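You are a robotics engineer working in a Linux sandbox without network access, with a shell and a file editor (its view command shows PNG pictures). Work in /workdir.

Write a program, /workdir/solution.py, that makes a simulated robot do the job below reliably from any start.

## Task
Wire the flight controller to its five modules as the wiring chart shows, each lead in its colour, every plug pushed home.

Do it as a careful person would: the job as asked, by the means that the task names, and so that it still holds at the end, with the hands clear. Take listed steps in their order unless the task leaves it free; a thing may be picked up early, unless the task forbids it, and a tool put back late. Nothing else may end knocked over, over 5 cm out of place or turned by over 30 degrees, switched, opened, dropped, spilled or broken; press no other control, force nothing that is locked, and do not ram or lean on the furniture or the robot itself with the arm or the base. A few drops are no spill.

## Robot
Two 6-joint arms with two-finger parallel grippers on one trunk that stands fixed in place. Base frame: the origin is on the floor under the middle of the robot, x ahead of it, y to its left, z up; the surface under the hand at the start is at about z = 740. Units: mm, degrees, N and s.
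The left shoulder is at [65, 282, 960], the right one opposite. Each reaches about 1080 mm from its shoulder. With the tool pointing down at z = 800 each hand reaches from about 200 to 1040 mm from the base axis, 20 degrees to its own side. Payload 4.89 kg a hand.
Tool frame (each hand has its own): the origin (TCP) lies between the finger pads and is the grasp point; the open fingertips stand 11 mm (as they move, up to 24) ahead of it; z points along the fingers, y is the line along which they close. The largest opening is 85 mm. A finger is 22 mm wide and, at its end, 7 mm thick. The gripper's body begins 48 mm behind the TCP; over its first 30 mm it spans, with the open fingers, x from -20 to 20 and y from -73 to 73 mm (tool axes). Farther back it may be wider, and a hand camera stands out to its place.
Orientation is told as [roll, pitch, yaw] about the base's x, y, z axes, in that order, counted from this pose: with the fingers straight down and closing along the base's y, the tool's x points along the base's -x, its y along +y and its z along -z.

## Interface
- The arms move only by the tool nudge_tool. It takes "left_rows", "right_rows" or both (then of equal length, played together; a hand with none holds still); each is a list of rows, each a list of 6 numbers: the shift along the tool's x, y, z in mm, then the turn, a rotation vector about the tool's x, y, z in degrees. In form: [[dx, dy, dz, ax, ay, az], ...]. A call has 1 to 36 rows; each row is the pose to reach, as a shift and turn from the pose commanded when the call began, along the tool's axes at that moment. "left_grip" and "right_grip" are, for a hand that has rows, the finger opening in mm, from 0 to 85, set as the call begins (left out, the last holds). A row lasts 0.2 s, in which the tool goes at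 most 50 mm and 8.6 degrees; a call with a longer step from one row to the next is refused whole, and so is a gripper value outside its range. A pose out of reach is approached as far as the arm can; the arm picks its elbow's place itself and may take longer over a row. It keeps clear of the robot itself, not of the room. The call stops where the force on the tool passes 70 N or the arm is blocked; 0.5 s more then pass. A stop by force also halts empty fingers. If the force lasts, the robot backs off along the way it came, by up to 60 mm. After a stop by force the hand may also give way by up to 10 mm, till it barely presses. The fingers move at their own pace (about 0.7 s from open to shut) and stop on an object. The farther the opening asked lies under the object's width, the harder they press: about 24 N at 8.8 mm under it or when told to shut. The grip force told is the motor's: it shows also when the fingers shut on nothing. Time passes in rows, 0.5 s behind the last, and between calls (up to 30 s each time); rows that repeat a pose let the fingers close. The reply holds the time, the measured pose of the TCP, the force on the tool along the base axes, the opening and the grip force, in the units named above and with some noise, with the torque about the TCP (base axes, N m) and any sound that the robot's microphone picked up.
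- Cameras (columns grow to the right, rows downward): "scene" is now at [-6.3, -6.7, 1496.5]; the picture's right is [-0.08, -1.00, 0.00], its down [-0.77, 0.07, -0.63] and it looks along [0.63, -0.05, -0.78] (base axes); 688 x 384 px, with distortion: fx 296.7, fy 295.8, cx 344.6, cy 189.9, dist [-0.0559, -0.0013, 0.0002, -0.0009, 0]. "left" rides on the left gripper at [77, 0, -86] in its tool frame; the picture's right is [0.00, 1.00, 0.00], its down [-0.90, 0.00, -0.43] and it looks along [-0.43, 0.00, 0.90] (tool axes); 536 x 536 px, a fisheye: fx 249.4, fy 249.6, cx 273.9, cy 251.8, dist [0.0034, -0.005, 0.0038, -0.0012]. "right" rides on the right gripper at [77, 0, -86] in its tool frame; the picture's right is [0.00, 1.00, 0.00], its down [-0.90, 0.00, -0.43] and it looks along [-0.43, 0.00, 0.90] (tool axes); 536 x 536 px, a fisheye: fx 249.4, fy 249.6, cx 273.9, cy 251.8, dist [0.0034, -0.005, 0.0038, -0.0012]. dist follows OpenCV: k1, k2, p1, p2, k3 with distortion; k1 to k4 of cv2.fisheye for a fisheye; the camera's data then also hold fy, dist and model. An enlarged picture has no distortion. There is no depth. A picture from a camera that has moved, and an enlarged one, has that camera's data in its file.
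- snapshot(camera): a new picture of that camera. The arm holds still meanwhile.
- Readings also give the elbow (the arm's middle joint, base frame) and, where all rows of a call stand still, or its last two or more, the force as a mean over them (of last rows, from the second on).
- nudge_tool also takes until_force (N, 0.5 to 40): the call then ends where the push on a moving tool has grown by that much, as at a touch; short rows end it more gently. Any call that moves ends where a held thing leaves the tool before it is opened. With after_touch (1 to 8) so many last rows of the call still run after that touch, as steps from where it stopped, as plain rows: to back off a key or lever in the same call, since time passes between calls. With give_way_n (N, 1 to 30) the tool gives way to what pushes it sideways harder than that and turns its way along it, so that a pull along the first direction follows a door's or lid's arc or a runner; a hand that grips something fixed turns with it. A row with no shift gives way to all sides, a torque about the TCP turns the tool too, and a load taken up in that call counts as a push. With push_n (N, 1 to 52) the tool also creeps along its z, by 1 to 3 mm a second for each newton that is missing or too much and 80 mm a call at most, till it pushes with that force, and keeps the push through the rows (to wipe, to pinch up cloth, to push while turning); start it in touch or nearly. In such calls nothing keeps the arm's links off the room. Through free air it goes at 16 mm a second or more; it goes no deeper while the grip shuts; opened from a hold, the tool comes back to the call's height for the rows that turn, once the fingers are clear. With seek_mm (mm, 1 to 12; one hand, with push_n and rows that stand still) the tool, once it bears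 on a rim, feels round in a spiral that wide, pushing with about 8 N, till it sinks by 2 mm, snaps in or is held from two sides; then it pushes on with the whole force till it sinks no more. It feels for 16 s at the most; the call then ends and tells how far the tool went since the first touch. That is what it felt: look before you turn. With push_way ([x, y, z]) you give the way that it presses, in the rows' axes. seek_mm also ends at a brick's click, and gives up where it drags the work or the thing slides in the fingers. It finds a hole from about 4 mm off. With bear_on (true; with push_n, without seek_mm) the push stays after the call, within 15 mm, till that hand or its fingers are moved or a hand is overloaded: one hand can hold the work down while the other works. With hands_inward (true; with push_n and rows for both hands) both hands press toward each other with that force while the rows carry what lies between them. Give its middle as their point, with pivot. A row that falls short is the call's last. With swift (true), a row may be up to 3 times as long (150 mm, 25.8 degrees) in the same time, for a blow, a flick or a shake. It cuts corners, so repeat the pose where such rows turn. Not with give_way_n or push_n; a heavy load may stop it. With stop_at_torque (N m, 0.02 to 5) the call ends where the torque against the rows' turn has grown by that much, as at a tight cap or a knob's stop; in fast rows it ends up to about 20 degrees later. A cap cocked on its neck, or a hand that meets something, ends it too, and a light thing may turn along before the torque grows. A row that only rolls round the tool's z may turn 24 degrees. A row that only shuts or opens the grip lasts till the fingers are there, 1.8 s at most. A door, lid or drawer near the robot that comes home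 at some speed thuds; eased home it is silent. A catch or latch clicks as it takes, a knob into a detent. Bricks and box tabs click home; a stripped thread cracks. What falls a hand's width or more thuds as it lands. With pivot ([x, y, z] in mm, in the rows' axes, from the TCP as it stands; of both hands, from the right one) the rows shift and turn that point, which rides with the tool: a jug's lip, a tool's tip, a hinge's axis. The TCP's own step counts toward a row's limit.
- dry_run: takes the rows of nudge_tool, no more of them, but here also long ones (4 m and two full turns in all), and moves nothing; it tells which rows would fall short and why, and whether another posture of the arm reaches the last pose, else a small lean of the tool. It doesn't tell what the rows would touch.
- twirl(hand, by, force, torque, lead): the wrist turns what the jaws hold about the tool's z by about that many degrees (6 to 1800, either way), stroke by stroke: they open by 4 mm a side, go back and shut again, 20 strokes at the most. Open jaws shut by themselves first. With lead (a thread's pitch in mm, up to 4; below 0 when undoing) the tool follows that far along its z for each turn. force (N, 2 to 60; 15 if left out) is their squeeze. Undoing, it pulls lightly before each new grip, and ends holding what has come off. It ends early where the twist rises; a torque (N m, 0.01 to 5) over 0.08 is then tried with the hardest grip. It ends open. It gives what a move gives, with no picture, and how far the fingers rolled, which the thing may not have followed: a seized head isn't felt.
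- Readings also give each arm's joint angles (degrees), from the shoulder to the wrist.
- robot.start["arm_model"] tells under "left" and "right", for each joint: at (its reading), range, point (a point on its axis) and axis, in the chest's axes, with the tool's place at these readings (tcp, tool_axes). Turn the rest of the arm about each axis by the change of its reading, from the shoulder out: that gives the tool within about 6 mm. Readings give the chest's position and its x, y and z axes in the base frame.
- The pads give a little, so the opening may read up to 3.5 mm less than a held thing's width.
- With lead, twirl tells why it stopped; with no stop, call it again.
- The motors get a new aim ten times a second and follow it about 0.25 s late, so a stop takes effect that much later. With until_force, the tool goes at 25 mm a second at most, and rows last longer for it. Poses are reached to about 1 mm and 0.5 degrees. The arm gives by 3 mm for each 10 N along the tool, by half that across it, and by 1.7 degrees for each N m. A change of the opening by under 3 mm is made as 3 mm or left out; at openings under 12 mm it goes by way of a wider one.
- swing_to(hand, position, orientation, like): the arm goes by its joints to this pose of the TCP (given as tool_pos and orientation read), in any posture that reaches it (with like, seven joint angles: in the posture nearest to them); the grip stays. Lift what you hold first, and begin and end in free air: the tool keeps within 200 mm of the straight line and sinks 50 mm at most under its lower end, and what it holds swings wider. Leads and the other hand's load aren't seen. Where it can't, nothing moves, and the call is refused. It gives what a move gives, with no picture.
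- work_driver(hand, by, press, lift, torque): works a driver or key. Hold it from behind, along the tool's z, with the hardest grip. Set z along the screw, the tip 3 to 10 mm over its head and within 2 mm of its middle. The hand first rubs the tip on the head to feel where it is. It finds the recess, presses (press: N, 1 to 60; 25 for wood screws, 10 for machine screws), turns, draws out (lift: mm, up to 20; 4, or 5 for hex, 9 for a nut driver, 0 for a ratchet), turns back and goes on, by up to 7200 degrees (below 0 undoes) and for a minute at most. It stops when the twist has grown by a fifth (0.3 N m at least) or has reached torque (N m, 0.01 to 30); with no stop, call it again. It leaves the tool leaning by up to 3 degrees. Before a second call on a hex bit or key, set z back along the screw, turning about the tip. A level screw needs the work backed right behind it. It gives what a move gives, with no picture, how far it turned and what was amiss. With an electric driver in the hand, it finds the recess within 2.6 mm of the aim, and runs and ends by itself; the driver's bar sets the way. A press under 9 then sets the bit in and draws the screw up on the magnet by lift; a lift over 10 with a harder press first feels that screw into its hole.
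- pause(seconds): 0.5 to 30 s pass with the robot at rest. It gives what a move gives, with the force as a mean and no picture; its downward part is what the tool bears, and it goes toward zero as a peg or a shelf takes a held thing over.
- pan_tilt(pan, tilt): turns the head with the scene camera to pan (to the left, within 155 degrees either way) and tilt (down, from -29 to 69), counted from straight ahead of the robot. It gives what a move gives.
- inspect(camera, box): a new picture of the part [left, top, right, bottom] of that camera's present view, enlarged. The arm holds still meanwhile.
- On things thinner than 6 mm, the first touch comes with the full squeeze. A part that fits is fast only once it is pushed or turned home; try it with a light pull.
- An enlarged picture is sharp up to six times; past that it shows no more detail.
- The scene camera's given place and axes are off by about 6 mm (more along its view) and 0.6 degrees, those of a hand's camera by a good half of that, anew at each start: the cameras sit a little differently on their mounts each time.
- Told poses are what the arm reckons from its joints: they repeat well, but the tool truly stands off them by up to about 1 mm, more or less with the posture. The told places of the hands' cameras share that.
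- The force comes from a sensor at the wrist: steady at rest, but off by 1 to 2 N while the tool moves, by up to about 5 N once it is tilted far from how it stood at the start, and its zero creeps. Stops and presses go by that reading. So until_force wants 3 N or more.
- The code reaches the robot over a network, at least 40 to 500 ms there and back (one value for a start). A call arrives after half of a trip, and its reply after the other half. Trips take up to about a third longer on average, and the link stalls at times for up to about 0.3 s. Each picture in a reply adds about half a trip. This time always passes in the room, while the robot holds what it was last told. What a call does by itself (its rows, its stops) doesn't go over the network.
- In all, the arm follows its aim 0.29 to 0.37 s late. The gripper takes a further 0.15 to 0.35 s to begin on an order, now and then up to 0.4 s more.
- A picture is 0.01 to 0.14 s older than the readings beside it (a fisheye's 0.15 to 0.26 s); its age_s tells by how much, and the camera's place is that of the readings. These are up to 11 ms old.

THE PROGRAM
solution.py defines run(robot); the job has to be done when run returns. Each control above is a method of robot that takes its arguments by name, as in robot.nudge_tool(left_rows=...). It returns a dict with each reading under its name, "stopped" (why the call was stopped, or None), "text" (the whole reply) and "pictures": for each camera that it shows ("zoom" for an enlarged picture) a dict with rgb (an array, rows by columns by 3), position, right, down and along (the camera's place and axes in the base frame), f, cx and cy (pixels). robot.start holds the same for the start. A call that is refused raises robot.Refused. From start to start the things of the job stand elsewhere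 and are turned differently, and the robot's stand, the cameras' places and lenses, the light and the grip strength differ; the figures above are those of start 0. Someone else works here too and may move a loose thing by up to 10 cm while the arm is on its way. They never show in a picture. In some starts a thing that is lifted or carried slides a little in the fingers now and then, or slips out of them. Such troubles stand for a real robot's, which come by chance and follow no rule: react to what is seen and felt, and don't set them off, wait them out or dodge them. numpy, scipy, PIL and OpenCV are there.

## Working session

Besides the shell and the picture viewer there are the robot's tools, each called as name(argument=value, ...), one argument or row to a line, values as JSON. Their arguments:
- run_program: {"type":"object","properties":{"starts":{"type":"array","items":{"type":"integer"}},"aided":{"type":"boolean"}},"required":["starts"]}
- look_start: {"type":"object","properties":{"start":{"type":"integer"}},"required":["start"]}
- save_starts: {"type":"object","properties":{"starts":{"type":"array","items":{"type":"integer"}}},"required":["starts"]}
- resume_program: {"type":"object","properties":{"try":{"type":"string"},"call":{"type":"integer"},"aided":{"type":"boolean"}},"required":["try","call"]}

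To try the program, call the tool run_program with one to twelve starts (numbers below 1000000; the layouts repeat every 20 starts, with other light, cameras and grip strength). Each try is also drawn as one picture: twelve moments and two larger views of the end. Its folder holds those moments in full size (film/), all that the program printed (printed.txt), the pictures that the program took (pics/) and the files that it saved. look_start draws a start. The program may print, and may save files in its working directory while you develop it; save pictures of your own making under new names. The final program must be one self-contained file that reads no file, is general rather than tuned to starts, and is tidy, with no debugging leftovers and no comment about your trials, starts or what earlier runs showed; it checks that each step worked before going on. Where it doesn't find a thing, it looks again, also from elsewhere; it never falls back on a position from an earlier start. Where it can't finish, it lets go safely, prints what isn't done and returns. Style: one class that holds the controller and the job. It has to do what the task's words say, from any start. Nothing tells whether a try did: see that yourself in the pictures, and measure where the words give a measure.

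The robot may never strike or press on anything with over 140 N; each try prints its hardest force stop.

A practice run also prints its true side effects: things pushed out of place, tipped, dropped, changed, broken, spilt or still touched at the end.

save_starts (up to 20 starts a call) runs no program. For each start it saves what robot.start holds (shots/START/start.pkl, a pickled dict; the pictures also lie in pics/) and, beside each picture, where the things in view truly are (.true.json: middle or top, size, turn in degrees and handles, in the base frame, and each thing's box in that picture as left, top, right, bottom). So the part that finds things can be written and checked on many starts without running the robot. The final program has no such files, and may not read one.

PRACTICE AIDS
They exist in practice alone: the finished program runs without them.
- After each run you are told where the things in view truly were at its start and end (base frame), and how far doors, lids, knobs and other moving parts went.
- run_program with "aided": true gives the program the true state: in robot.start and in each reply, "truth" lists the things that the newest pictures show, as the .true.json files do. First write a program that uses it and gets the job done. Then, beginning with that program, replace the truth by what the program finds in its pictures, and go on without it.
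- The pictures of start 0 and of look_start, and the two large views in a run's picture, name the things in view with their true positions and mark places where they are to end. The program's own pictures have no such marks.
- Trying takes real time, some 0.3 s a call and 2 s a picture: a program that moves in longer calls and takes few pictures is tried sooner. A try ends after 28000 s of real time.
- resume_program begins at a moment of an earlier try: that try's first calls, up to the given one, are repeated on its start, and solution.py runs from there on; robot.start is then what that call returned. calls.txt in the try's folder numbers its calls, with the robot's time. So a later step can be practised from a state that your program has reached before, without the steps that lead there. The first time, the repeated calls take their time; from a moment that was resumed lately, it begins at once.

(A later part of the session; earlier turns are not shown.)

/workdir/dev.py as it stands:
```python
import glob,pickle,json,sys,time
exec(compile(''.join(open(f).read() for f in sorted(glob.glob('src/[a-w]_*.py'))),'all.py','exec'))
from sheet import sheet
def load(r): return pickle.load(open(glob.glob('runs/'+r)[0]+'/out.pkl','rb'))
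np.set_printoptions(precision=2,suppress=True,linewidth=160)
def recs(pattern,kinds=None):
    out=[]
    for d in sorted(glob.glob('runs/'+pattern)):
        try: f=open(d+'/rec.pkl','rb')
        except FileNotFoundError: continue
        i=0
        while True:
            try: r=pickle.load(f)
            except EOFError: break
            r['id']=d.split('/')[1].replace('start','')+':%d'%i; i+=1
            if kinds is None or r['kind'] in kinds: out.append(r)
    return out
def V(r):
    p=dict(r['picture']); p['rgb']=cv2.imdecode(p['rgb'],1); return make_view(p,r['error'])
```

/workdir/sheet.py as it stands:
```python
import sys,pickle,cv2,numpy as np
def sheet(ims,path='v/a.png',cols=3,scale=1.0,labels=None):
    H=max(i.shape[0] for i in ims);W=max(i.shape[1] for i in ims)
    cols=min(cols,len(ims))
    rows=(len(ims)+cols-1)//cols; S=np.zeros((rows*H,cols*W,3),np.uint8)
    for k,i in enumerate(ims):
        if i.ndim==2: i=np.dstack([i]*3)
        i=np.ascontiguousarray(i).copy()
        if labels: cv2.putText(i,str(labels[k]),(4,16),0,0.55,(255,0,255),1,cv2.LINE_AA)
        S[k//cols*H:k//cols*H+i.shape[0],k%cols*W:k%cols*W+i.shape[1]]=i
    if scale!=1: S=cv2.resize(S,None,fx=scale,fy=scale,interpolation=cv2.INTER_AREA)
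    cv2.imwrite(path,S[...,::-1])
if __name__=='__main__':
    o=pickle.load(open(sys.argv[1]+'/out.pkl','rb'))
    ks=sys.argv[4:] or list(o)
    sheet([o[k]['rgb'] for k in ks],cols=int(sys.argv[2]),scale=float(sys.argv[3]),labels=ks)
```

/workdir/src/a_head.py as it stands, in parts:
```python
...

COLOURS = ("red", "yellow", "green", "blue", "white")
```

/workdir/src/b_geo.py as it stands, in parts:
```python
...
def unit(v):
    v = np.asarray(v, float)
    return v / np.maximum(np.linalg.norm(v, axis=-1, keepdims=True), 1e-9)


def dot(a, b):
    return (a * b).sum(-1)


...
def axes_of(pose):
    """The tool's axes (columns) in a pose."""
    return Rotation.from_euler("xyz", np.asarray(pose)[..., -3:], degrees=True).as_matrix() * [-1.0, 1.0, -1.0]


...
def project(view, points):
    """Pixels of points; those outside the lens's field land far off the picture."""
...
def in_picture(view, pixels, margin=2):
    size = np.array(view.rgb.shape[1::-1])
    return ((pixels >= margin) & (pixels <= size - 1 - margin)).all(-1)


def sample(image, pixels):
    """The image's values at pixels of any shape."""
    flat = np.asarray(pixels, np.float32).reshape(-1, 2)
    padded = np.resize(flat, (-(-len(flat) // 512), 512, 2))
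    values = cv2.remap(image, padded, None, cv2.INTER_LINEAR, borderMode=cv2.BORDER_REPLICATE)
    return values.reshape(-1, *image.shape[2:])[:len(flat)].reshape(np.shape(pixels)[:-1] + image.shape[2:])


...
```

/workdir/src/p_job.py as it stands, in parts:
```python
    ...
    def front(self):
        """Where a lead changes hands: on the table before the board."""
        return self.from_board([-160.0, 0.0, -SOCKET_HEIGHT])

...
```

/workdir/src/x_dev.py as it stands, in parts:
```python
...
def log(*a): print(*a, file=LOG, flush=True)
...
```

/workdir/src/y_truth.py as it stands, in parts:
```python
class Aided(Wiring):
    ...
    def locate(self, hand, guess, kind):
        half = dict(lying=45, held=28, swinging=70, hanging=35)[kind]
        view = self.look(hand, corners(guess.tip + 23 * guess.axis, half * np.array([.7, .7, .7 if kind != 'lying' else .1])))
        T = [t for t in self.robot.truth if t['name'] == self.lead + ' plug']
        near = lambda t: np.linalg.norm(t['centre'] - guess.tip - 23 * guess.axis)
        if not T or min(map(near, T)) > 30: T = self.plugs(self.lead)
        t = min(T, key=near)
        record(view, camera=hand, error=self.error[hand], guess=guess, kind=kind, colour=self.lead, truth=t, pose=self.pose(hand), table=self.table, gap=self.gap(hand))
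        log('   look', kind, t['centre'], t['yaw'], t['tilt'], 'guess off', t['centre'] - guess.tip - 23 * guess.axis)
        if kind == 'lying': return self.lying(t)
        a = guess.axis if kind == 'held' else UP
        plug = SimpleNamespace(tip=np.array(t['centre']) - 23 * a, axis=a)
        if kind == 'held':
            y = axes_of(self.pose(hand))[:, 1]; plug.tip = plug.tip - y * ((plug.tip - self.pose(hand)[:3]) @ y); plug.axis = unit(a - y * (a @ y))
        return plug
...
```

```bash
cd /workdir && grep -h -B3 '!!!' runs/014*/log.txt | cut -c1-200
```

```text
   look held [492.0, 50.0, 793.0] 130.0 2 guess off [0. 0. 0.]
 393.8 bring<plug_in l 14 [ 562.4   56.4 1179.9] [  0.1  55.1 109.9] F [ 0.7 -1.8 -1.5] gap 12.7 ['stopped in row 6 (right hand): the held thing left the tool;']
 393.8 bring<plug_in r 14 [566.5   3.7 969.5] [  0.1 -35.1  55.9] F [-1.3 -3.3  0. ] gap 0.0 ['stopped in row 6 (right hand): the held thing left the tool;']
!!! RuntimeError('a plug slipped out of the fingers')
--
   look lying [766.0, -104.0, 747.0] 114.0 90 guess off [-0. -0.  0.]
 209.0 pick_up<run r 5 [ 749.2 -111.4  781.3] [   0.3   55.1 -156. ] F [-0.4 -0.3  1. ] gap 25.9 
 210.9 pick_up<run r 6 [ 749.2 -111.4  772.6] [   0.1   55.5 -156.1] F [-0.4  0.1  1.6] gap 25.9 ['stopped in row 6 (right hand): the force on the tool changed']
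!!! RuntimeError('the fingers came down on something')
--
 322.9 let_go<plug_in r 11 [649.6  14.6 842.3] [ -0.2 -34.8   0. ] F [ 0.7 -1.3 -1.7] gap 21.9 
 328.4 let_go<plug_in r 22 [625.2  14.  942.9] [ -0.2 -34.8   0. ] F [ 0.4 -1.6 -1.1] gap 21.9 
 333.9 park<let_go r 22 [ 449.8 -450.1 1059.3] [0.  0.1 0.1] F [0.  0.7 1.2] gap 21.9 
!!! ValueError('max() iterable argument is empty')
--
 190.3 push_home<plug_in r 2 [715.   85.4 809.7] [ -0.5 -36.1  60.6] F [ 3.1  9.5 21.4] gap 12.8 
 192.0 push_home<plug_in r 4 [714.2  83.6 809.6] [ -0.2 -35.3  60.3] F [ 1.7  5.9 10.1] gap 12.8 
 194.0 plug_in<run r 6 [714.   83.7 825.5] [  0.  -34.5  60.1] F [-0.2  1.2 -0.4] gap 12.8 
!!! RuntimeError('the plug does not go in')
--
   look held [490.0, 98.0, 795.0] 95.0 2 guess off [-0.  0.  1.]
 260.7 bring<plug_in l 14 [659.4 194.2 983.4] [ -0.1 -34.8 -50.5] F [0.3 1.3 1.1] gap 0.0 ['stopped in row 9 (left hand): the held thing left the tool; ']
 260.7 bring<plug_in r 14 [ 651.9  118.5 1161.7] [  -0.3   55.1 -110.2] F [-1.   1.4 -1.5] gap 12.8 ['stopped in row 9 (left hand): the held thing left the tool; ']
!!! RuntimeError('a plug slipped out of the fingers')
--
 388.8 let_go<plug_in l 11 [600.4  27.7 843.9] [ -0.1 -35.5   0. ] F [0.1 0.5 0.7] gap 22.1 
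 394.0 let_go<plug_in l 22 [575.3  27.8 943.9] [ -0.1 -35.4   0. ] F [-0.7  1.1  0. ] gap 22.1 
 398.9 park<let_go l 20 [ 449.6  450.  1059.5] [-0.2  0.   0. ] F [-0.3 -0.7  0. ] gap 21.8 
!!! ValueError('max() iterable argument is empty')
--
   look held [491.0, 101.0, 795.0] 129.0 2 guess off [ 0.  0. -0.]
 461.7 bring<plug_in l 16 [ 679.8   -2.9 1149.1] [  0.2  54.9 110.1] F [1.1 1.8 0.9] gap 12.8 ['stopped in row 13 (right hand): the held thing left the tool']
 461.7 bring<plug_in r 16 [688.6 -77.4 972.5] [  0.1 -35.5  50.1] F [-0.4  1.2 -0.3] gap 0.0 ['stopped in row 13 (right hand): the held thing left the tool']
!!! RuntimeError('a plug slipped out of the fingers')
--
 189.5 push_home<plug_in r 2 [ 663.3 -117.7  813.7] [ -0.1 -35.5  60.1] F [-4.7 -2.3 17.3] gap 12.8 
 191.0 push_home<plug_in r 3 [ 663.4 -117.5  813.8] [ -0.1 -35.2  60. ] F [-2.4 -1.7  6.2] gap 12.8 
 192.6 plug_in<run r 4 [ 665.4 -114.4  827.9] [  0.  -34.9  60. ] F [-1.8 -2.1  0.2] gap 12.8 
!!! RuntimeError('the plug does not go in')
--
 306.6 push_home<plug_in l 2 [664.5 -18.1 815.8] [  0.2 -35.3 -50.4] F [-2.7  1.5 14. ] gap 14.0 
 308.1 push_home<plug_in l 3 [664.6 -18.2 815.9] [  0.2 -35.1 -50.4] F [-0.8  0.5  6.4] gap 14.0 
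 309.7 plug_in<run l 4 [666.9 -20.4 828.1] [  0.1 -34.9 -50.3] F [ 0.5  0.7 -0.3] gap 14.0 
!!! RuntimeError('the plug does not go in')
--
 428.9 push_home<plug_in r 2 [ 666.  -182.1  814.8] [ -0.2 -35.8  50.2] F [-3.3 -2.5 16.9] gap 13.6 
 430.4 push_home<plug_in r 3 [ 666.3 -181.7  814.8] [ -0.1 -35.3  50.1] F [-1.5 -1.9  5.5] gap 13.2 
 432.1 plug_in<run r 4 [ 668.1 -179.5  826.7] [  0.  -35.1  50.1] F [-0.9 -2.6 -0.1] gap 13.2 
!!! RuntimeError('the plug does not go in')
--
 583.6 pick_up<run l 6 [452.3 113.3 763.4] [ 0.2 55.  96. ] F [0.2 0.3 0.1] gap 26.0 
 585.7 close_on<pick_up l 3 [452.3 113.3 763.4] [ 0.2 55.  96. ] F [0.5 0.6 0. ] gap 12.8 
 587.4 pick_up<run l 6 [452.5 113.4 822.9] [ 0. 55. 96.] F [-0.1 -0.2 -0.5] gap 0.0 ['stopped in row 6 (left hand): the held thing left the tool; ']
!!! RuntimeError('a plug slipped out of the fingers')
--
  64.0 pick_up<run r 6 [ 588.6 -148.6  763.2] [ -0.1  54.8 -67.1] F [-1.8  0.3 -0.4] gap 26.5 
  66.0 close_on<pick_up r 3 [ 588.7 -148.6  763.3] [ -0.1  54.8 -67.1] F [-2.3  0.9 -0.3] gap 12.9 
  67.7 pick_up<run r 6 [ 588.4 -147.8  823.8] [ -0.1  54.8 -67.1] F [-2.5  0.6 -0.9] gap 0.0 ['stopped in row 6 (right hand): the held thing left the tool;']
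!!! RuntimeError('a plug slipped out of the fingers')
```

```bash
cd /workdir && for s in 21 23 25 27 28 31 33 34; do echo "== $s"; grep -E "look held|look lying" runs/014_start$s/log.txt | sed 's/.*\] \(-\?[0-9.]*\) \([0-9]*\) guess off/\2/' | awk '{s=$0; gsub(/[\[\]]/," ",s); split(s,a," "); d=sqrt(a[2]^2+a[3]^2+a[4]^2); if (d>1.8 || (a[1]>4 && a[1]<86)) print NR": "$0}' | tr '\n' ';'; echo; done; grep -n -B8 -A14 -m1 "push_home<plug_in r" runs/014_start28/log.txt | cut -c1-150
```

```text
== 21
23: 7 [-0.2 -0.  -1.6];
== 23

== 25

== 27

== 28
2: 103 [-1.   0.2 -2.8];5: 19 [-0.5 -0.4 -0.9];6: 23 [-0.3 -0.9  0.1];7: 25 [-0.5 -0.2 -0.5];8: 28 [ 0.2 -0.2  0.3];
== 31
5: 9 [-0.3 -0.5 -0.5];6: 10 [-0.2  0.8  0.6];7: 11 [-0.7 -0.5  0.1];8: 9 [-0.1  0.6 -0.6];27: 5 [ 1.   0.4 -0.6];
== 33
6: 5 [0.8 0.5 0.3];21: 9 [-1.2 -0.5  0.4];
== 34

48- 127.3 let_go<plug_in l 11 [607.6 172.3 845.4] [  0.2 -35.1  -0.1] F [0.  0.7 0.6] gap 22.4 
49- 132.5 let_go<plug_in l 22 [582.5 172.4 945. ] [  0.2 -35.1   0. ] F [0.2 0.  0.4] gap 22.4 
50- 136.3 park<let_go l 15 [ 449.6  449.8 1060. ] [-0.3  0.  -0.1] F [ 0.3 -0.8  0. ] gap 22.4 
51- 142.6 bring<plug_in r 27 [ 679.9   60.7 1004.9] [  0.  -15.2  22.2] F [-0.6  0.2  0.1] gap 12.8 
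52- 148.6 bring<plug_in r 26 [693.4  48.5 966.4] [ -0.3 -35.2  60.3] F [-0.6  0.9 -0.4] gap 12.8 
53- 151.6 bring<plug_in r 11 [713.4  83.  830. ] [ -0.3 -35.2  60.3] F [-0.3  1.1 -0.4] gap 12.8 
54-   look held [723.0, 100.0, 811.0] 84.0 19 guess off [-0.5 -0.4 -0.9]
55- 153.5 plug_in<run r 4 [713.1  84.1 821. ] [ -0.3 -35.2  60.2] F [-0.2  1.   0.1] gap 12.8 
56: 155.1 push_home<plug_in r 4 [713.6  84.2 814.8] [ -0.2 -35.3  60.3] F [-2.8  0.6  4.8] gap 12.8 
57- 156.4 push_home<plug_in r 2 [713.8  84.2 814.5] [  0.  -35.9  60.2] F [-1.5  2.5 10.4] gap 12.8 
58- 157.6 push_home<plug_in r 2 [714.2  84.8 814.1] [ -0.1 -36.   60.3] F [-1.2  1.6 13.2] gap 12.8 
59- 159.0 push_home<plug_in r 3 [714.2  84.9 814.1] [ -0.2 -36.   60.3] F [0.9 3.9 8.3] gap 12.8 
60- 160.9 plug_in<run r 5 [713.7  83.1 826.1] [  0.1 -34.6  60.1] F [-0.3  1.  -0.8] gap 12.8 
61-   look held [723.0, 99.0, 807.0] 85.0 23 guess off [-0.3 -0.9  0.1]
62- 162.8 plug_in<run r 4 [714.4  83.  820.8] [  0.1 -34.6  60.1] F [ 0.1  0.9 -0.2] gap 12.8 
63- 164.4 push_home<plug_in r 4 [714.5  83.3 814. ] [  0.1 -34.8  60.1] F [-0.9  0.9  4.1] gap 12.8 
64- 165.6 push_home<plug_in r 2 [714.5  83.2 813.8] [  0.1 -35.   60.2] F [-1.7  0.4  8.5] gap 12.8 
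65- 166.9 push_home<plug_in r 2 [714.6  83.8 813.6] [  0.  -35.3  60.2] F [-1.6  1.8 13.5] gap 12.8 
66- 168.3 push_home<plug_in r 3 [714.6  84.1 813.8] [ -0.2 -35.   60.3] F [1.4 2.3 7. ] gap 12.8 
67- 170.1 plug_in<run r 5 [714.3  83.3 826.6] [  0.  -34.5  60.1] F [-0.5  1.1 -0.8] gap 12.8 
68-   look held [723.0, 99.0, 807.0] 85.0 25 guess off [-0.5 -0.2 -0.5]
69- 172.0 plug_in<run r 4 [715.9  87.7 820.8] [  0.  -34.5  60.1] F [-0.5  1.3 -0.1] gap 12.8 
70- 173.7 push_home<plug_in r 4 [715.7  87.7 814.1] [  0.  -34.6  60.2] F [-0.2  1.1  3.6] gap 12.8 
```

```bash
cd /workdir && cat > t4.py <<'E'
exec(open('dev.py').read())
R=recs('014_start28',['held'])[:6]+recs('014_start31',['held'])[:6]
sheet([V(r).rgb for r in R],cols=6,scale=.55,labels=[r['id']+' '+str(r['truth']['tilt']) for r in R])
E
python3 t4.py
```

```text
(no output)
```

View /workdir/v/a.png

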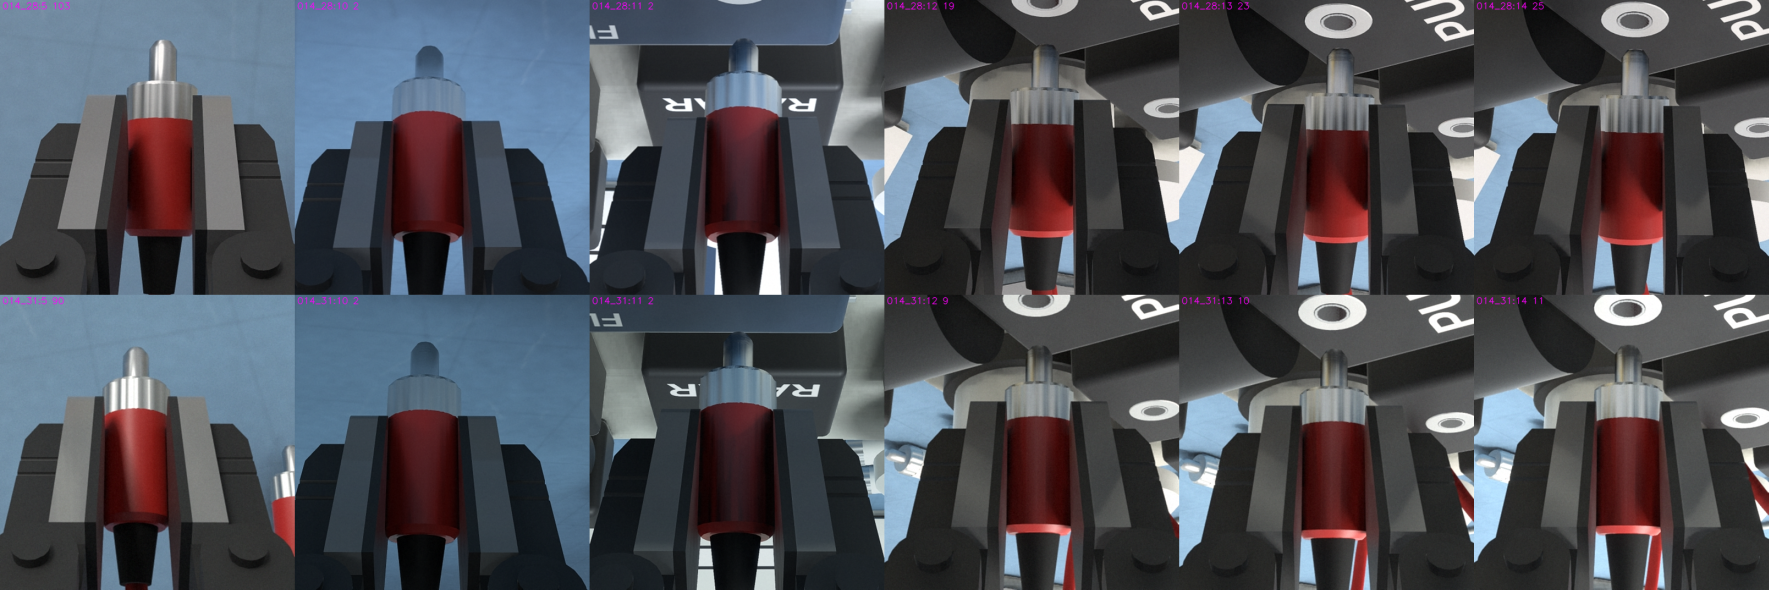

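```bash
cd /workdir
cat > t5.py <<'E'
exec(open('dev.py').read())
import matplotlib
E
python3 t5.py 2>&1 | tail -1; cat > t5.py <<'E'
exec(open('dev.py').read())
from collections import defaultdict
D=defaultdict(list)
for r in recs('01[134]*',['lying','hanging','held','survey']):
    v=V(r)
    if r['kind']=='survey':
        if not r['id'].endswith((':2',':3')): continue
        items=[(t['name'].split()[0],np.array(t['centre'])) for t in r['truth'] if 'plug' in t['name']]
    else: items=[(r['colour'],np.array(r['truth']['centre']))]
    for c,p in items:
        u=project(v,p+np.random.randn(60,3)*1.5)
        if not in_picture(v,u).all(): continue
        D[r['kind'],c].append(np.median(sample(v.rgb,u),0))
    if r['kind'] in('survey','lying'): D[r['kind'],'mat'].append(np.median(v.rgb.reshape(-1,3),0))
for k in sorted(D):
    x=np.log(np.array(D[k])+12.); u=x[:,0]-x[:,1]; w=x[:,2]-x[:,1]
    print(k,len(x),'r/g',np.percentile(u,[0,50,100]),'b/g',np.percentile(w,[0,50,100]),'max',np.percentile(np.max(D[k],1),[0,50,100]))
E
python3 t5.py
```

```text
ModuleNotFoundError: No module named 'matplotlib'
('hanging', 'blue') 28 r/g [-0.75 -0.63 -0.55] b/g [0.51 0.57 0.64] max [ 78.  133.  164.5]
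('hanging', 'green') 28 r/g [-0.87 -0.79 -0.71] b/g [-0.45 -0.36 -0.32] max [55.  67.5 96. ]
('hanging', 'red') 28 r/g [0.94 1.05 1.18] b/g [-0.06  0.02  0.09] max [ 95.  128.5 157. ]
('hanging', 'white') 28 r/g [-0.1  -0.06 -0.01] b/g [-0.03  0.02  0.07] max [ 89.  114.5 158. ]
('hanging', 'yellow') 26 r/g [0.1  0.13 0.17] b/g [-1.12 -0.94 -0.84] max [ 76. 101. 130.]
('held', 'blue') 64 r/g [-0.61 -0.42  0.76] b/g [0.   0.49 0.58] max [ 58.  92. 154.]
('held', 'green') 69 r/g [-0.9  -0.66 -0.42] b/g [-0.55 -0.38 -0.12] max [ 32.  71. 119.]
('held', 'red') 77 r/g [0.48 0.78 1.05] b/g [-0.11  0.    0.16] max [ 56.  88. 206.]
('held', 'white') 70 r/g [-0.12 -0.03  0.05] b/g [-0.1  -0.    0.08] max [ 43.5  100.75 188.  ]
('held', 'yellow') 72 r/g [0.05 0.13 0.24] b/g [-1.54 -0.85 -0.63] max [ 58.  97. 237.]
('lying', 'blue') 15 r/g [-0.5  -0.43 -0.33] b/g [0.44 0.5  0.54] max [104.  160.5 218. ]
('lying', 'green') 15 r/g [-0.83 -0.77 -0.65] b/g [-0.58 -0.52 -0.42] max [ 75.  100.5 145. ]
('lying', 'mat') 72 r/g [-0.32 -0.19 -0.05] b/g [-0.05  0.09  0.24] max [ 67. 101. 176.]
('lying', 'red') 15 r/g [0.77 0.88 1.  ] b/g [-0.11 -0.05  0.  ] max [136.  171.5 229. ]
('lying', 'white') 14 r/g [-0.07 -0.01  0.05] b/g [-0.09 -0.05  0.03] max [114.  182.5 202. ]
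('lying', 'yellow') 13 r/g [0.1  0.18 0.23] b/g [-1.39 -1.29 -0.94] max [112. 192. 235.]
('survey', 'blue') 34 r/g [-0.57 -0.46 -0.3 ] b/g [0.39 0.48 0.58] max [123.  142.5 231. ]
('survey', 'green') 30 r/g [-0.8  -0.66 -0.17] b/g [-0.57 -0.45 -0.19] max [106.  122.5 216.5]
('survey', 'mat') 30 r/g [-0.25 -0.21 -0.15] b/g [0.1  0.13 0.19] max [102.  138.5 219. ]
('survey', 'red') 31 r/g [0.82 0.92 1.17] b/g [-0.09 -0.04  0.02] max [133.  163.5 247. ]
('survey', 'white') 40 r/g [-0.05 -0.01  0.03] b/g [-0.07 -0.03  0.03] max [160.  194.5 255. ]
('survey', 'yellow') 34 r/g [-0.02  0.15  0.19] b/g [-1.39 -0.99 -0.06] max [143. 192. 255.]
```

```bash
cd /workdir && python3 - <<'E'
s=open('/workdir/src/a_head.py').read()
s=s.replace('''COLOURS = ("red", "yellow", "green", "blue", "white")
''','''# The leads' colours as log(red / green) and log(blue / green).
COLOURS = {"red": (0.9, -0.03), "yellow": (0.15, -1.05), "green": (-0.72, -0.46), "blue": (-0.48, 0.5),
           "white": (-0.02, -0.02)}
''')
open('/workdir/src/a_head.py','w').write(s)
E
cat > src/e_plug.py <<'E'

# ---------------------------------------------------------------- plugs in pictures

def chroma(rgb):
    level = np.log(np.asarray(rgb, np.float32) + 12)
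    return level[..., ::2] - level[..., 1:2]


def colour_map(rgb, colour):
    """How much each pixel looks like a lead of this colour, from 0 to 1."""
    tint, own = chroma(rgb), np.float32(COLOURS[colour])
    if colour == "white":
        return np.clip(1.6 - np.linalg.norm(tint - own, axis=-1) / 0.11, 0, 1) * np.clip(rgb.min(-1) / 25 - 1.3, 0, 1)
    share = tint @ own / (own @ own)
    astray = np.linalg.norm(tint - share[..., None] * own, axis=-1)
    least = 0.5 if colour == "blue" else 0.3
    return np.clip((share - least) / 0.22, 0, 1) * np.clip(2 - astray / (0.1 + 0.15 * np.abs(share)), 0, 1)


def edge_map(rgb, blur):
    """Thin edges, each as its strength (0 to 1) times the cosine and the sine of twice its normal's angle."""
    level = cv2.GaussianBlur(np.log(rgb.astype(np.float32) + 20), (0, 0), blur)
    dx, dy = (cv2.Sobel(level, cv2.CV_32F, *order) * blur / 8 for order in ((1, 0), (0, 1)))
    double = np.stack([dot(dx, dx) - dot(dy, dy), 2 * dot(dx, dy)], -1)
    size = np.linalg.norm(double, axis=-1) ** 0.5 + 1e-6
    angle = np.arctan2(double[..., 1], double[..., 0]) / 2
    grid = np.stack(np.meshgrid(*map(np.arange, size.shape[::-1])), -1)
    step = 1.5 * blur * np.stack([np.cos(angle), np.sin(angle)], -1)
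    ridge = np.maximum(size - (sample(size, grid + step) + sample(size, grid - step)) / 2, 0)
    return double * (ridge / (size + 0.05) * 1.5 / size ** 2)[..., None]


def plug_model():
    """Lines and patches on a plug, as offsets along its axis, towards the camera and sideways."""
    def spots(along, radius, angle):
        along, radius, angle = np.broadcast_arrays(along, radius, np.radians(angle))
        return np.stack([along, radius * np.cos(angle), radius * np.sin(angle)], -1).reshape(-1, 3)

    def line(first, last):
        return spots(*np.linspace(first, last, 7).T)

    lines, weights = [], []
    for side in (-1, 1):
        for first, last, weight in (((2, 2.65), (7, 2.65), 1.0), ((0.1, 1.3), (1.6, 2.55), 0.5),
                                    ((9.8, 6.7), (15.8, 6.7), 1.0), ((17, 6.5), (35, 6.5), 1.0),
                                    ((38.5, 3.72), (46, 2.7), 1.0)):
            lines.append(line((*first, 87 * side), (*last, 87 * side)))
            weights.append(weight)
        for along, radius, reach, weight in ((0, 1.2, 50, 0.4), (8.9, 6.0, 60, 0.5), (9.6, 6.7, 70, 0.7),
                                             (16, 6.6, 70, 2.0), (35.2, 6.5, 70, 1.0), (36.4, 5.3, 60, 0.5),
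                                             (36.4, 4.0, 70, 1.0), (46, 2.7, 50, 0.4)):
            lines.append(line((along, radius, 0), (along, radius, reach * side)))
            weights.append(weight)
    return SimpleNamespace(
        lines=np.array(lines), weights=np.array(weights) / sum(weights),
        body=spots([[18], [22], [26], [30], [33]], 6.5, [-40, 0, 40]), ring=spots([[11], [14]], 6.7, [-35, 0, 35]),
        relief=spots([[39], [41], [43]], 3.3, [-25, 0, 25]), beside=spots([[19], [25], [31], [42]], 9.5, [-90, 90]))


PLUG = plug_model()


def plug_pixels(view, tips, axes, spots):
    """Pixels of the model's spots for many plugs."""
    sideways = unit(np.cross(axes, view.position - tips))
    frames = np.stack([axes, np.cross(sideways, axes), sideways], -2)
    return project(view, tips[:, None] + spots.reshape(-1, 3) @ frames).reshape(len(tips), *spots.shape[:-1], 2)


def plug_scorer(view, colour):
    """A function that tells, for many plugs, how well their colours agree with the picture."""
    rgb = cv2.GaussianBlur(view.rgb.astype(np.float32), (0, 0), 0.8)
    painted, bright = colour_map(rgb, colour).astype(np.float32), np.log(rgb.max(-1) + 10)

    def score(tips, axes):
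        body, ring, relief, beside = (plug_pixels(view, tips, axes, spots)
                                      for spots in (PLUG.body, PLUG.ring, PLUG.relief, PLUG.beside))
        darker = np.clip((sample(bright, body).mean(1, keepdims=True) - sample(bright, relief)) / 0.6, 0, 1)
        amiss = 0.5 * sample(painted, beside).mean(1) + 0.3 * (colour != "white") * sample(painted, ring).mean(1)
        return (sample(painted, body) * in_picture(view, body)).mean(1) * (0.5 + 0.5 * darker.mean(1)) * (1 - amiss)

    return score


def outline_score(view, edges, tips, axes):
    """How well the outlines of many plugs lie on the picture's edges."""
    pixels = plug_pixels(view, tips, axes, PLUG.lines)
    x, y = np.moveaxis(unit(np.diff(pixels, axis=2)), -1, 0)
    found = sample(edges, (pixels[:, :, 1:] + pixels[:, :, :-1]) / 2)
    return np.maximum((y * y - x * x) * found[..., 0] - 2 * x * y * found[..., 1], 0).mean(2) @ PLUG.weights


def fit_plug(view, colour, guess, shifts, turns):
    """The plug that suits the picture best; shifts and turns are the ways it may lie off the guess, one sigma long."""
    shifts, turns, middle = np.array(shifts, float), np.array(turns, float), guess.tip + 23 * guess.axis
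    millimetre = view.focal[0] / np.linalg.norm(middle - view.position)
    edges = edge_map(view.rgb, max(0.9, 0.14 * millimetre))
    colours = plug_scorer(view, colour)
    random = np.random.default_rng(0)

    def plugs(x):
        axes = Rotation.from_rotvec(x[:, len(shifts):] @ turns, degrees=True).apply(np.array(guess.axis))
        return middle + x[:, :len(shifts)] @ shifts - 23 * axes, axes

    def merit(x, blurred, gain):
        return colours(*plugs(x)) + gain * outline_score(view, blurred, *plugs(x)) - 0.004 * dot(x, x)

    x = 1.3 * random.standard_normal((2500, len(shifts) + len(turns)))
    x = x[np.argsort(-colours(*plugs(x)))[:150]]
    for blur, gain, rounds in ((0.7, 8, 18), (0.3, 5, 18), (0.1, 3, 18)):
        blurred = cv2.GaussianBlur(edges, (0, 0), blur * millimetre)
        merits = merit(x, blurred, gain)
        for _ in range(rounds):
            leader = x[np.argsort(-merits)[random.integers(25, size=len(x))]]
            trial = x + random.uniform(0.3, 0.9, (len(x), 1)) * (leader - x + random.permutation(x)
                                                                 - random.permutation(x))
            tried = merit(trial, blurred, gain)
            x, merits = np.where((tried > merits)[:, None], trial, x), np.maximum(tried, merits)
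    tips, axes = plugs(x[[merits.argmax()]])
    return SimpleNamespace(tip=tips[0], axis=axes[0], colour=colours(tips, axes)[0],
                           outline=outline_score(view, blurred, tips, axes)[0])


def leeway(kind, axes):
    """The shifts and turns by which a plug may be off its expected place; axes are those of the hand."""
    x, y, z = np.eye(3)
    return {"lying": ([8 * x, 8 * y, 0.7 * z], [1 * x, 1 * y, 12 * z]),
            "swinging": (16 * np.eye(3), [4 * x, 4 * y]),
            "hanging": (3 * np.eye(3), [2 * x, 2 * y]),
            "held": (axes.T * [[3.0], [0.4], [3.0]], axes.T * [[0.6], [11.0], [0.6]])}[kind]
E
cat > t6.py <<'E'
exec(open('dev.py').read())
from multiprocessing import Pool
cv2.setNumThreads(1)
def draw(v,p,img=None):
    img=v.rgb.copy() if img is None else img
    for l in plug_pixels(v,p.tip[None],p.axis[None],PLUG.lines)[0]:
        for u in l: cv2.circle(img,tuple(int(c*8) for c in u),9,(255,0,255),-1,cv2.LINE_AA,3)
    return img
def one(r):
    v=V(r); A=axes_of(r['pose']); g=r['guess']; rng=np.random.default_rng(1+int(r['id'].split(':')[1]))
    sh,tu=leeway(r['kind'],A); k=NOISE
    ax=Rotation.from_rotvec(k*rng.standard_normal(len(tu))@np.array(tu),degrees=True).apply(g.axis.copy())
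    g=SimpleNamespace(tip=g.tip+23*g.axis+k*rng.standard_normal(len(sh))@np.array(sh)-23*ax,axis=ax)
    t0=time.time(); p=fit_plug(v,r['colour'],g,sh,tu); p.time=time.time()-t0
    e=p.tip+23*p.axis-r['truth']['centre']; ray=unit(p.tip-v.position)
    tilt=np.degrees(np.arccos(p.axis[2]))
    p.e=np.r_[e@ray,e@A[:,1],e@np.cross(ray,A[:,1]),tilt-r['truth']['tilt'] if r['truth']['tilt']<60 else abs(tilt-90)-abs(r['truth']['tilt']-90)]
    return p
if __name__=='__main__':
    NOISE=float(sys.argv[3]) if len(sys.argv)>3 else .6
    R=recs(sys.argv[1],sys.argv[2].split(','))
    with Pool(2) as pool: P=pool.map(one,R)
    pickle.dump((R,P),open('/tmp/fit.pkl','wb'))
    for kind in sys.argv[2].split(','):
      for c in COLOURS:
        Q=[p for r,p in zip(R,P) if r['colour']==c and r['kind']==kind]; E=np.array([p.e for p in Q])
        print(kind,c,len(Q),'med',np.median(E,0),'90%',np.percentile(np.abs(E),90,axis=0),'max',np.abs(E).max(0),'col',np.percentile([p.colour for p in Q],[0,50]),'out',np.percentile([p.outline for p in Q],[0,50]))
    print('time',np.mean([p.time for p in P]))
    bad=sorted(range(len(R)),key=lambda i:-np.abs(P[i].e/[2,1,1,4]).max())[:8]
    sheet([draw(V(R[i]),P[i]) for i in bad],cols=4,scale=.8,labels=[R[i]['id']+str(P[i].e.round(1)) for i in bad])
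E
time python3 t6.py '01[34]*' held
```

```text
held red 50 med [-4.49 -0.05  0.72 -0.06] 90% [5.67 0.79 1.59 3.09] max [9.79 1.23 2.09 5.94] col [0.63 1.  ] out [0.21 0.3 ]
held yellow 40 med [-4.65  0.19  0.42  0.07] 90% [5.51 0.85 1.27 0.74] max [6.18 1.3  1.74 1.34] col [1. 1.] out [0.24 0.29]
held green 42 med [-4.8  -0.08  0.59 -0.05] 90% [5.48 0.86 1.18 0.67] max [6.33 1.24 1.47 2.33] col [0.49 1.  ] out [0.22 0.3 ]
held blue 44 med [-4.8   0.05  0.77 -0.15] 90% [5.5  1.12 1.35 0.68] max [9.3  1.61 2.25 4.92] col [0.73 1.  ] out [0.16 0.32]
held white 44 med [2.98 0.   3.59 6.35] 90% [ 8.94  0.85  6.18 14.86] max [11.11  1.04 18.73 68.16] col [0.15 0.81] out [0.08 0.16]
time 0.35277248079126533
real	0m41.584s
user	1m16.410s
sys	0m2.275s
```

View /workdir/v/a.png

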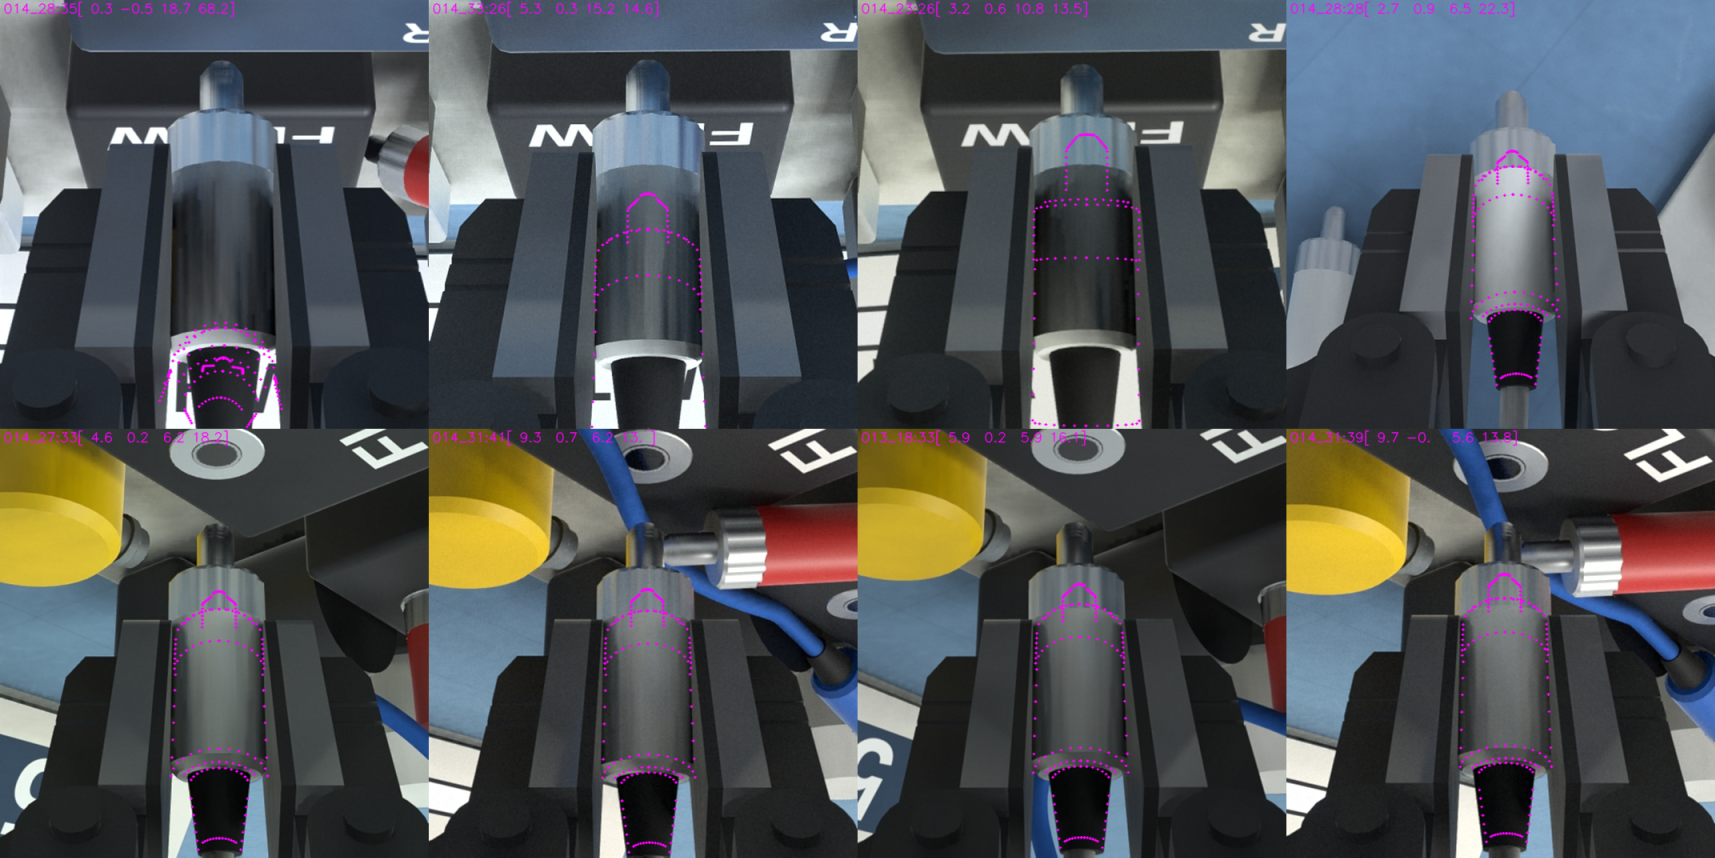

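```bash
cd /workdir && python3 t6.py '01[34]*' hanging,lying 0.3 && cat > t7.py <<'E'
exec(open('dev.py').read())
R,P=pickle.load(open('/tmp/fit.pkl','rb'))
# rescale about the camera so that depth agrees with the truth, then look at edge responses in (s,r)
K=[1-p.e[0]/np.linalg.norm(p.tip+23*p.axis-V(r).position) for r,p in zip(R,P) if r['colour']!='white']
k=np.median(K); print('scale',k,np.std(K))
S=np.arange(-2,52,.1); Rr=np.arange(0,9,.05)
side=np.zeros((len(S),len(Rr))); mids=[]; front={r_:np.zeros(len(S)) for r_ in (1.3,2.75,4.1,5.5,6.2,6.75,7.0)}
for r,p in zip(R,P):
    if r['colour']=='white' or np.abs(p.e[1:3]).max()>2: continue
    v=V(r); tip=v.position+(p.tip-v.position)*k; mm=v.focal[0]/np.linalg.norm(tip-v.position)
    mids.append(((r['truth']['centre']-tip)@p.axis,r['kind']=='lying'))
    E=np.linalg.norm(edge_map(v.rgb,max(.9,.14*mm)),axis=-1)
    for sg in (-1,1):
        s,q=np.meshgrid(S,Rr,indexing='ij'); sp=np.stack([s,q*.04,q*sg],-1)
        side+=sample(E,plug_pixels(v,tip[None],p.axis[None],sp)[0])
    for q in front:
        for th in np.radians([-40,-20,0,20,40]):
            front[q]+=sample(E,plug_pixels(v,tip[None],p.axis[None],np.c_[S,0*S+q*np.cos(th),0*S+q*np.sin(th)])[0])/5/len(R)
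mids=np.array(mids); print('mid',[np.median(mids[mids[:,1]==b,0]) for b in (0,1)])
for s in (.5,1,1.5,2,3,5,7,10,12,14,16,18,22,26,30,34,36,37,38,39,40,42,44,46,47,49):
    row=side[np.abs(S-s).argmin()]; print(s,round(Rr[row.argmax()],2),end=' | ')
from scipy.signal import find_peaks
print()
for q,f in front.items(): i=find_peaks(f,height=.04)[0]; print(q,[(round(float(S[j]),1),round(float(f[j]),2)) for j in i])
E
python3 t7.py
```

```text
hanging red 22 med [-6.51  0.16  0.67  0.1 ] 90% [7.97 1.01 1.21 0.69] max [8.34 1.34 1.42 1.04] col [0.73 1.  ] out [0.26 0.31]
hanging yellow 20 med [-5.8   0.03  0.86  0.64] 90% [6.23 1.02 1.47 1.1 ] max [6.53 1.37 1.63 1.29] col [1. 1.] out [0.22 0.27]
hanging green 22 med [-5.87  0.17  0.44  0.57] 90% [6.45 1.01 0.99 0.97] max [7.41 1.87 1.4  1.03] col [1. 1.] out [0.25 0.3 ]
hanging blue 22 med [-6.82  0.12  0.67  0.3 ] 90% [8.08 1.2  1.31 0.63] max [8.75 1.59 2.53 0.85] col [1. 1.] out [0.27 0.33]
hanging white 22 med [-8.45  0.02  0.49  0.13] 90% [9.9  0.77 1.07 0.6 ] max [10.58  1.19  1.22  1.3 ] col [0.75 0.98] out [0.13 0.26]
lying red 12 med [-4.4   0.05  0.61  1.69] 90% [4.65 0.73 1.67 2.13] max [4.75 0.92 2.49 2.14] col [1. 1.] out [0.17 0.19]
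lying yellow 10 med [-4.39 -0.39  0.07  1.32] 90% [5.01 1.11 1.11 1.53] max [5.29 1.34 1.52 1.59] col [1. 1.] out [0.13 0.19]
lying green 12 med [-1.84 -0.29  0.24  1.24] 90% [4.33 1.06 1.16 1.98] max [4.38 1.34 1.42 2.09] col [1. 1.] out [0.16 0.17]
lying blue 12 med [-4.21  0.11  0.52  1.65] 90% [4.48 0.61 1.53 1.9 ] max [4.5  0.74 2.92 1.92] col [1. 1.] out [0.13 0.19]
lying white 11 med [-4.98 -0.2   0.56  0.66] 90% [6.02 1.13 1.32 0.84] max [6.05 1.3  1.81 0.89] col [0.8 1. ] out [0.11 0.2 ]
time 0.3040820569703073
scale 1.024580881168387 0.008865859490368794
mid [np.float64(21.861162941866326), np.float64(23.14284339353774)]
0.5 1.95 | 1 2.3 | 1.5 2.55 | 2 2.7 | 3 2.7 | 5 2.7 | 7 5.15 | 10 6.85 | 12 6.9 | 14 6.95 | 16 6.6 | 18 6.65 | 22 6.65 | 26 6.65 | 30 6.65 | 34 6.65 | 36 6.7 | 37 4.0 | 38 4.05 | 39 3.9 | 40 3.8 | 42 3.5 | 44 3.2 | 46 2.95 | 47 2.8 | 49 2.4 | 
1.3 [(0.1, 0.3), (2.1, 0.04), (2.8, 0.04), (3.1, 0.04), (3.4, 0.04), (3.8, 0.04), (5.1, 0.1), (6.5, 0.1), (7.7, 0.05), (8.3, 0.06), (8.9, 0.04), (9.2, 0.04), (10.2, 0.05), (11.9, 0.13), (13.2, 0.15), (14.2, 0.05), (15.0, 0.12), (25.0, 0.04), (32.1, 0.11), (33.6, 0.11), (34.2, 0.1), (35.4, 0.26), (36.1, 0.13), (37.0, 0.11), (37.5, 0.06), (38.2, 0.05), (38.7, 0.06), (39.0, 0.05), (39.2, 0.05), (39.6, 0.06), (39.9, 0.06), (40.4, 0.06), (40.8, 0.05), (41.2, 0.06), (41.5, 0.06), (41.9, 0.05), (42.2, 0.05), (42.4, 0.05), (42.8, 0.05), (43.3, 0.05), (43.5, 0.05), (43.8, 0.06), (44.7, 0.06), (45.1, 0.06), (46.8, 0.17), (47.5, 0.07), (48.1, 0.06)]
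2.75 [(0.6, 0.05), (1.3, 0.14), (1.7, 0.15), (6.3, 0.09), (7.4, 0.08), (8.1, 0.06), (8.7, 0.06), (9.7, 0.04), (10.4, 0.04), (13.0, 0.12), (14.0, 0.12), (15.3, 0.13), (25.9, 0.04), (28.5, 0.04), (30.5, 0.04), (31.4, 0.04), (31.8, 0.04), (33.1, 0.11), (34.2, 0.11), (35.2, 0.1), (35.5, 0.1), (36.1, 0.13), (36.7, 0.15), (37.2, 0.08), (37.8, 0.06), (38.5, 0.05), (39.3, 0.06), (39.5, 0.06), (40.4, 0.06), (40.9, 0.06), (41.3, 0.06), (41.7, 0.05), (42.0, 0.06), (42.3, 0.06), (42.6, 0.06), (42.9, 0.06), (43.5, 0.06), (43.8, 0.05), (44.2, 0.06), (44.8, 0.06), (45.3, 0.06), (46.1, 0.06), (47.6, 0.16), (48.2, 0.1), (48.7, 0.08), (50.1, 0.06)]
4.1 [(1.1, 0.05), (2.5, 0.1), (3.1, 0.09), (3.3, 0.09), (4.6, 0.12), (5.1, 0.12), (6.2, 0.12), (7.5, 0.12), (8.4, 0.1), (9.1, 0.06), (9.9, 0.05), (10.7, 0.05), (11.0, 0.05), (11.7, 0.05), (12.2, 0.05), (12.6, 0.05), (14.1, 0.11), (14.7, 0.12), (15.6, 0.13), (17.9, 0.04), (18.1, 0.04), (22.0, 0.04), (24.3, 0.04), (34.0, 0.11), (34.8, 0.11), (35.8, 0.1), (36.2, 0.11), (36.6, 0.11), (37.4, 0.31), (39.4, 0.06), (39.7, 0.06), (40.0, 0.06), (40.4, 0.06), (41.1, 0.06), (41.5, 0.06), (41.7, 0.06), (42.3, 0.06), (42.8, 0.06), (43.7, 0.05), (44.0, 0.05), (44.3, 0.04), (44.6, 0.04), (47.2, 0.06), (47.8, 0.14), (48.5, 0.15), (49.8, 0.09)]
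5.5 [(2.1, 0.04), (2.9, 0.05), (3.9, 0.1), (4.8, 0.07), (8.8, 0.15), (10.3, 0.06), (10.9, 0.06), (11.3, 0.06), (11.7, 0.06), (12.3, 0.06), (13.3, 0.06), (13.7, 0.06), (15.5, 0.18), (24.5, 0.04), (35.1, 0.11), (35.4, 0.12), (36.0, 0.09), (36.4, 0.04), (37.3, 0.22), (38.3, 0.13), (43.0, 0.15), (46.2, 0.04), (46.6, 0.04), (47.1, 0.04), (47.8, 0.06), (48.4, 0.08), (49.6, 0.07), (50.9, 0.04)]
6.2 [(2.7, 0.04), (3.4, 0.05), (4.6, 0.09), (5.6, 0.07), (9.2, 0.2), (9.7, 0.1), (10.7, 0.05), (11.1, 0.05), (11.7, 0.05), (12.3, 0.05), (13.0, 0.05), (13.6, 0.05), (14.1, 0.05), (14.3, 0.05), (16.1, 0.31), (18.4, 0.04), (19.4, 0.04), (20.8, 0.04), (21.1, 0.04), (24.8, 0.04), (26.4, 0.04), (26.6, 0.04), (29.1, 0.04), (30.2, 0.04), (30.7, 0.04), (34.4, 0.04), (35.8, 0.2), (37.7, 0.15), (38.3, 0.14), (39.0, 0.17), (39.8, 0.13), (40.6, 0.11), (41.3, 0.08), (43.1, 0.06), (43.8, 0.04), (44.6, 0.05), (45.0, 0.04), (45.5, 0.05), (45.7, 0.05), (45.9, 0.05), (46.3, 0.05), (47.0, 0.04), (47.8, 0.06), (48.6, 0.07), (49.0, 0.06), (49.9, 0.09), (50.7, 0.06)]
6.75 [(3.1, 0.05), (3.8, 0.05), (5.2, 0.08), (6.4, 0.07), (9.3, 0.1), (9.9, 0.15), (11.6, 0.05), (12.0, 0.05), (12.3, 0.05), (12.7, 0.05), (13.0, 0.05), (13.6, 0.05), (14.6, 0.05), (16.4, 0.33), (18.7, 0.04), (29.9, 0.04), (31.7, 0.04), (34.4, 0.04), (36.1, 0.28), (37.8, 0.1), (38.5, 0.11), (39.4, 0.08), (40.6, 0.07), (41.2, 0.04), (41.9, 0.04), (42.4, 0.04), (43.1, 0.07), (44.6, 0.05), (45.8, 0.05), (46.0, 0.05), (46.8, 0.04), (48.1, 0.05), (48.9, 0.06), (49.9, 0.08), (50.3, 0.07), (51.2, 0.07)]
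7.0 [(3.3, 0.05), (4.0, 0.05), (5.5, 0.07), (6.8, 0.08), (8.0, 0.06), (9.4, 0.11), (10.0, 0.16), (11.7, 0.05), (12.6, 0.05), (12.8, 0.05), (13.0, 0.05), (13.4, 0.05), (13.8, 0.05), (14.6, 0.05), (14.8, 0.05), (16.5, 0.28), (18.9, 0.04), (19.2, 0.04), (20.1, 0.04), (20.3, 0.04), (21.8, 0.04), (23.1, 0.04), (24.7, 0.04), (25.3, 0.04), (26.7, 0.04), (27.1, 0.04), (27.3, 0.04), (28.0, 0.04), (29.2, 0.04), (29.7, 0.04), (30.1, 0.04), (30.4, 0.04), (31.2, 0.04), (31.7, 0.04), (31.9, 0.04), (32.4, 0.04), (33.2, 0.04), (33.5, 0.04), (34.2, 0.04), (34.5, 0.04), (35.0, 0.04), (36.2, 0.27), (38.0, 0.09), (38.6, 0.12), (39.6, 0.09), (40.6, 0.07), (41.3, 0.04), (41.8, 0.05), (42.0, 0.04), (43.1, 0.09), (44.7, 0.05), (44.9, 0.05), (45.3, 0.05), (45.7, 0.05), (46.4, 0.04), (48.1, 0.05), (48.9, 0.05), (49.9, 0.08), (50.5, 0.06)]
```

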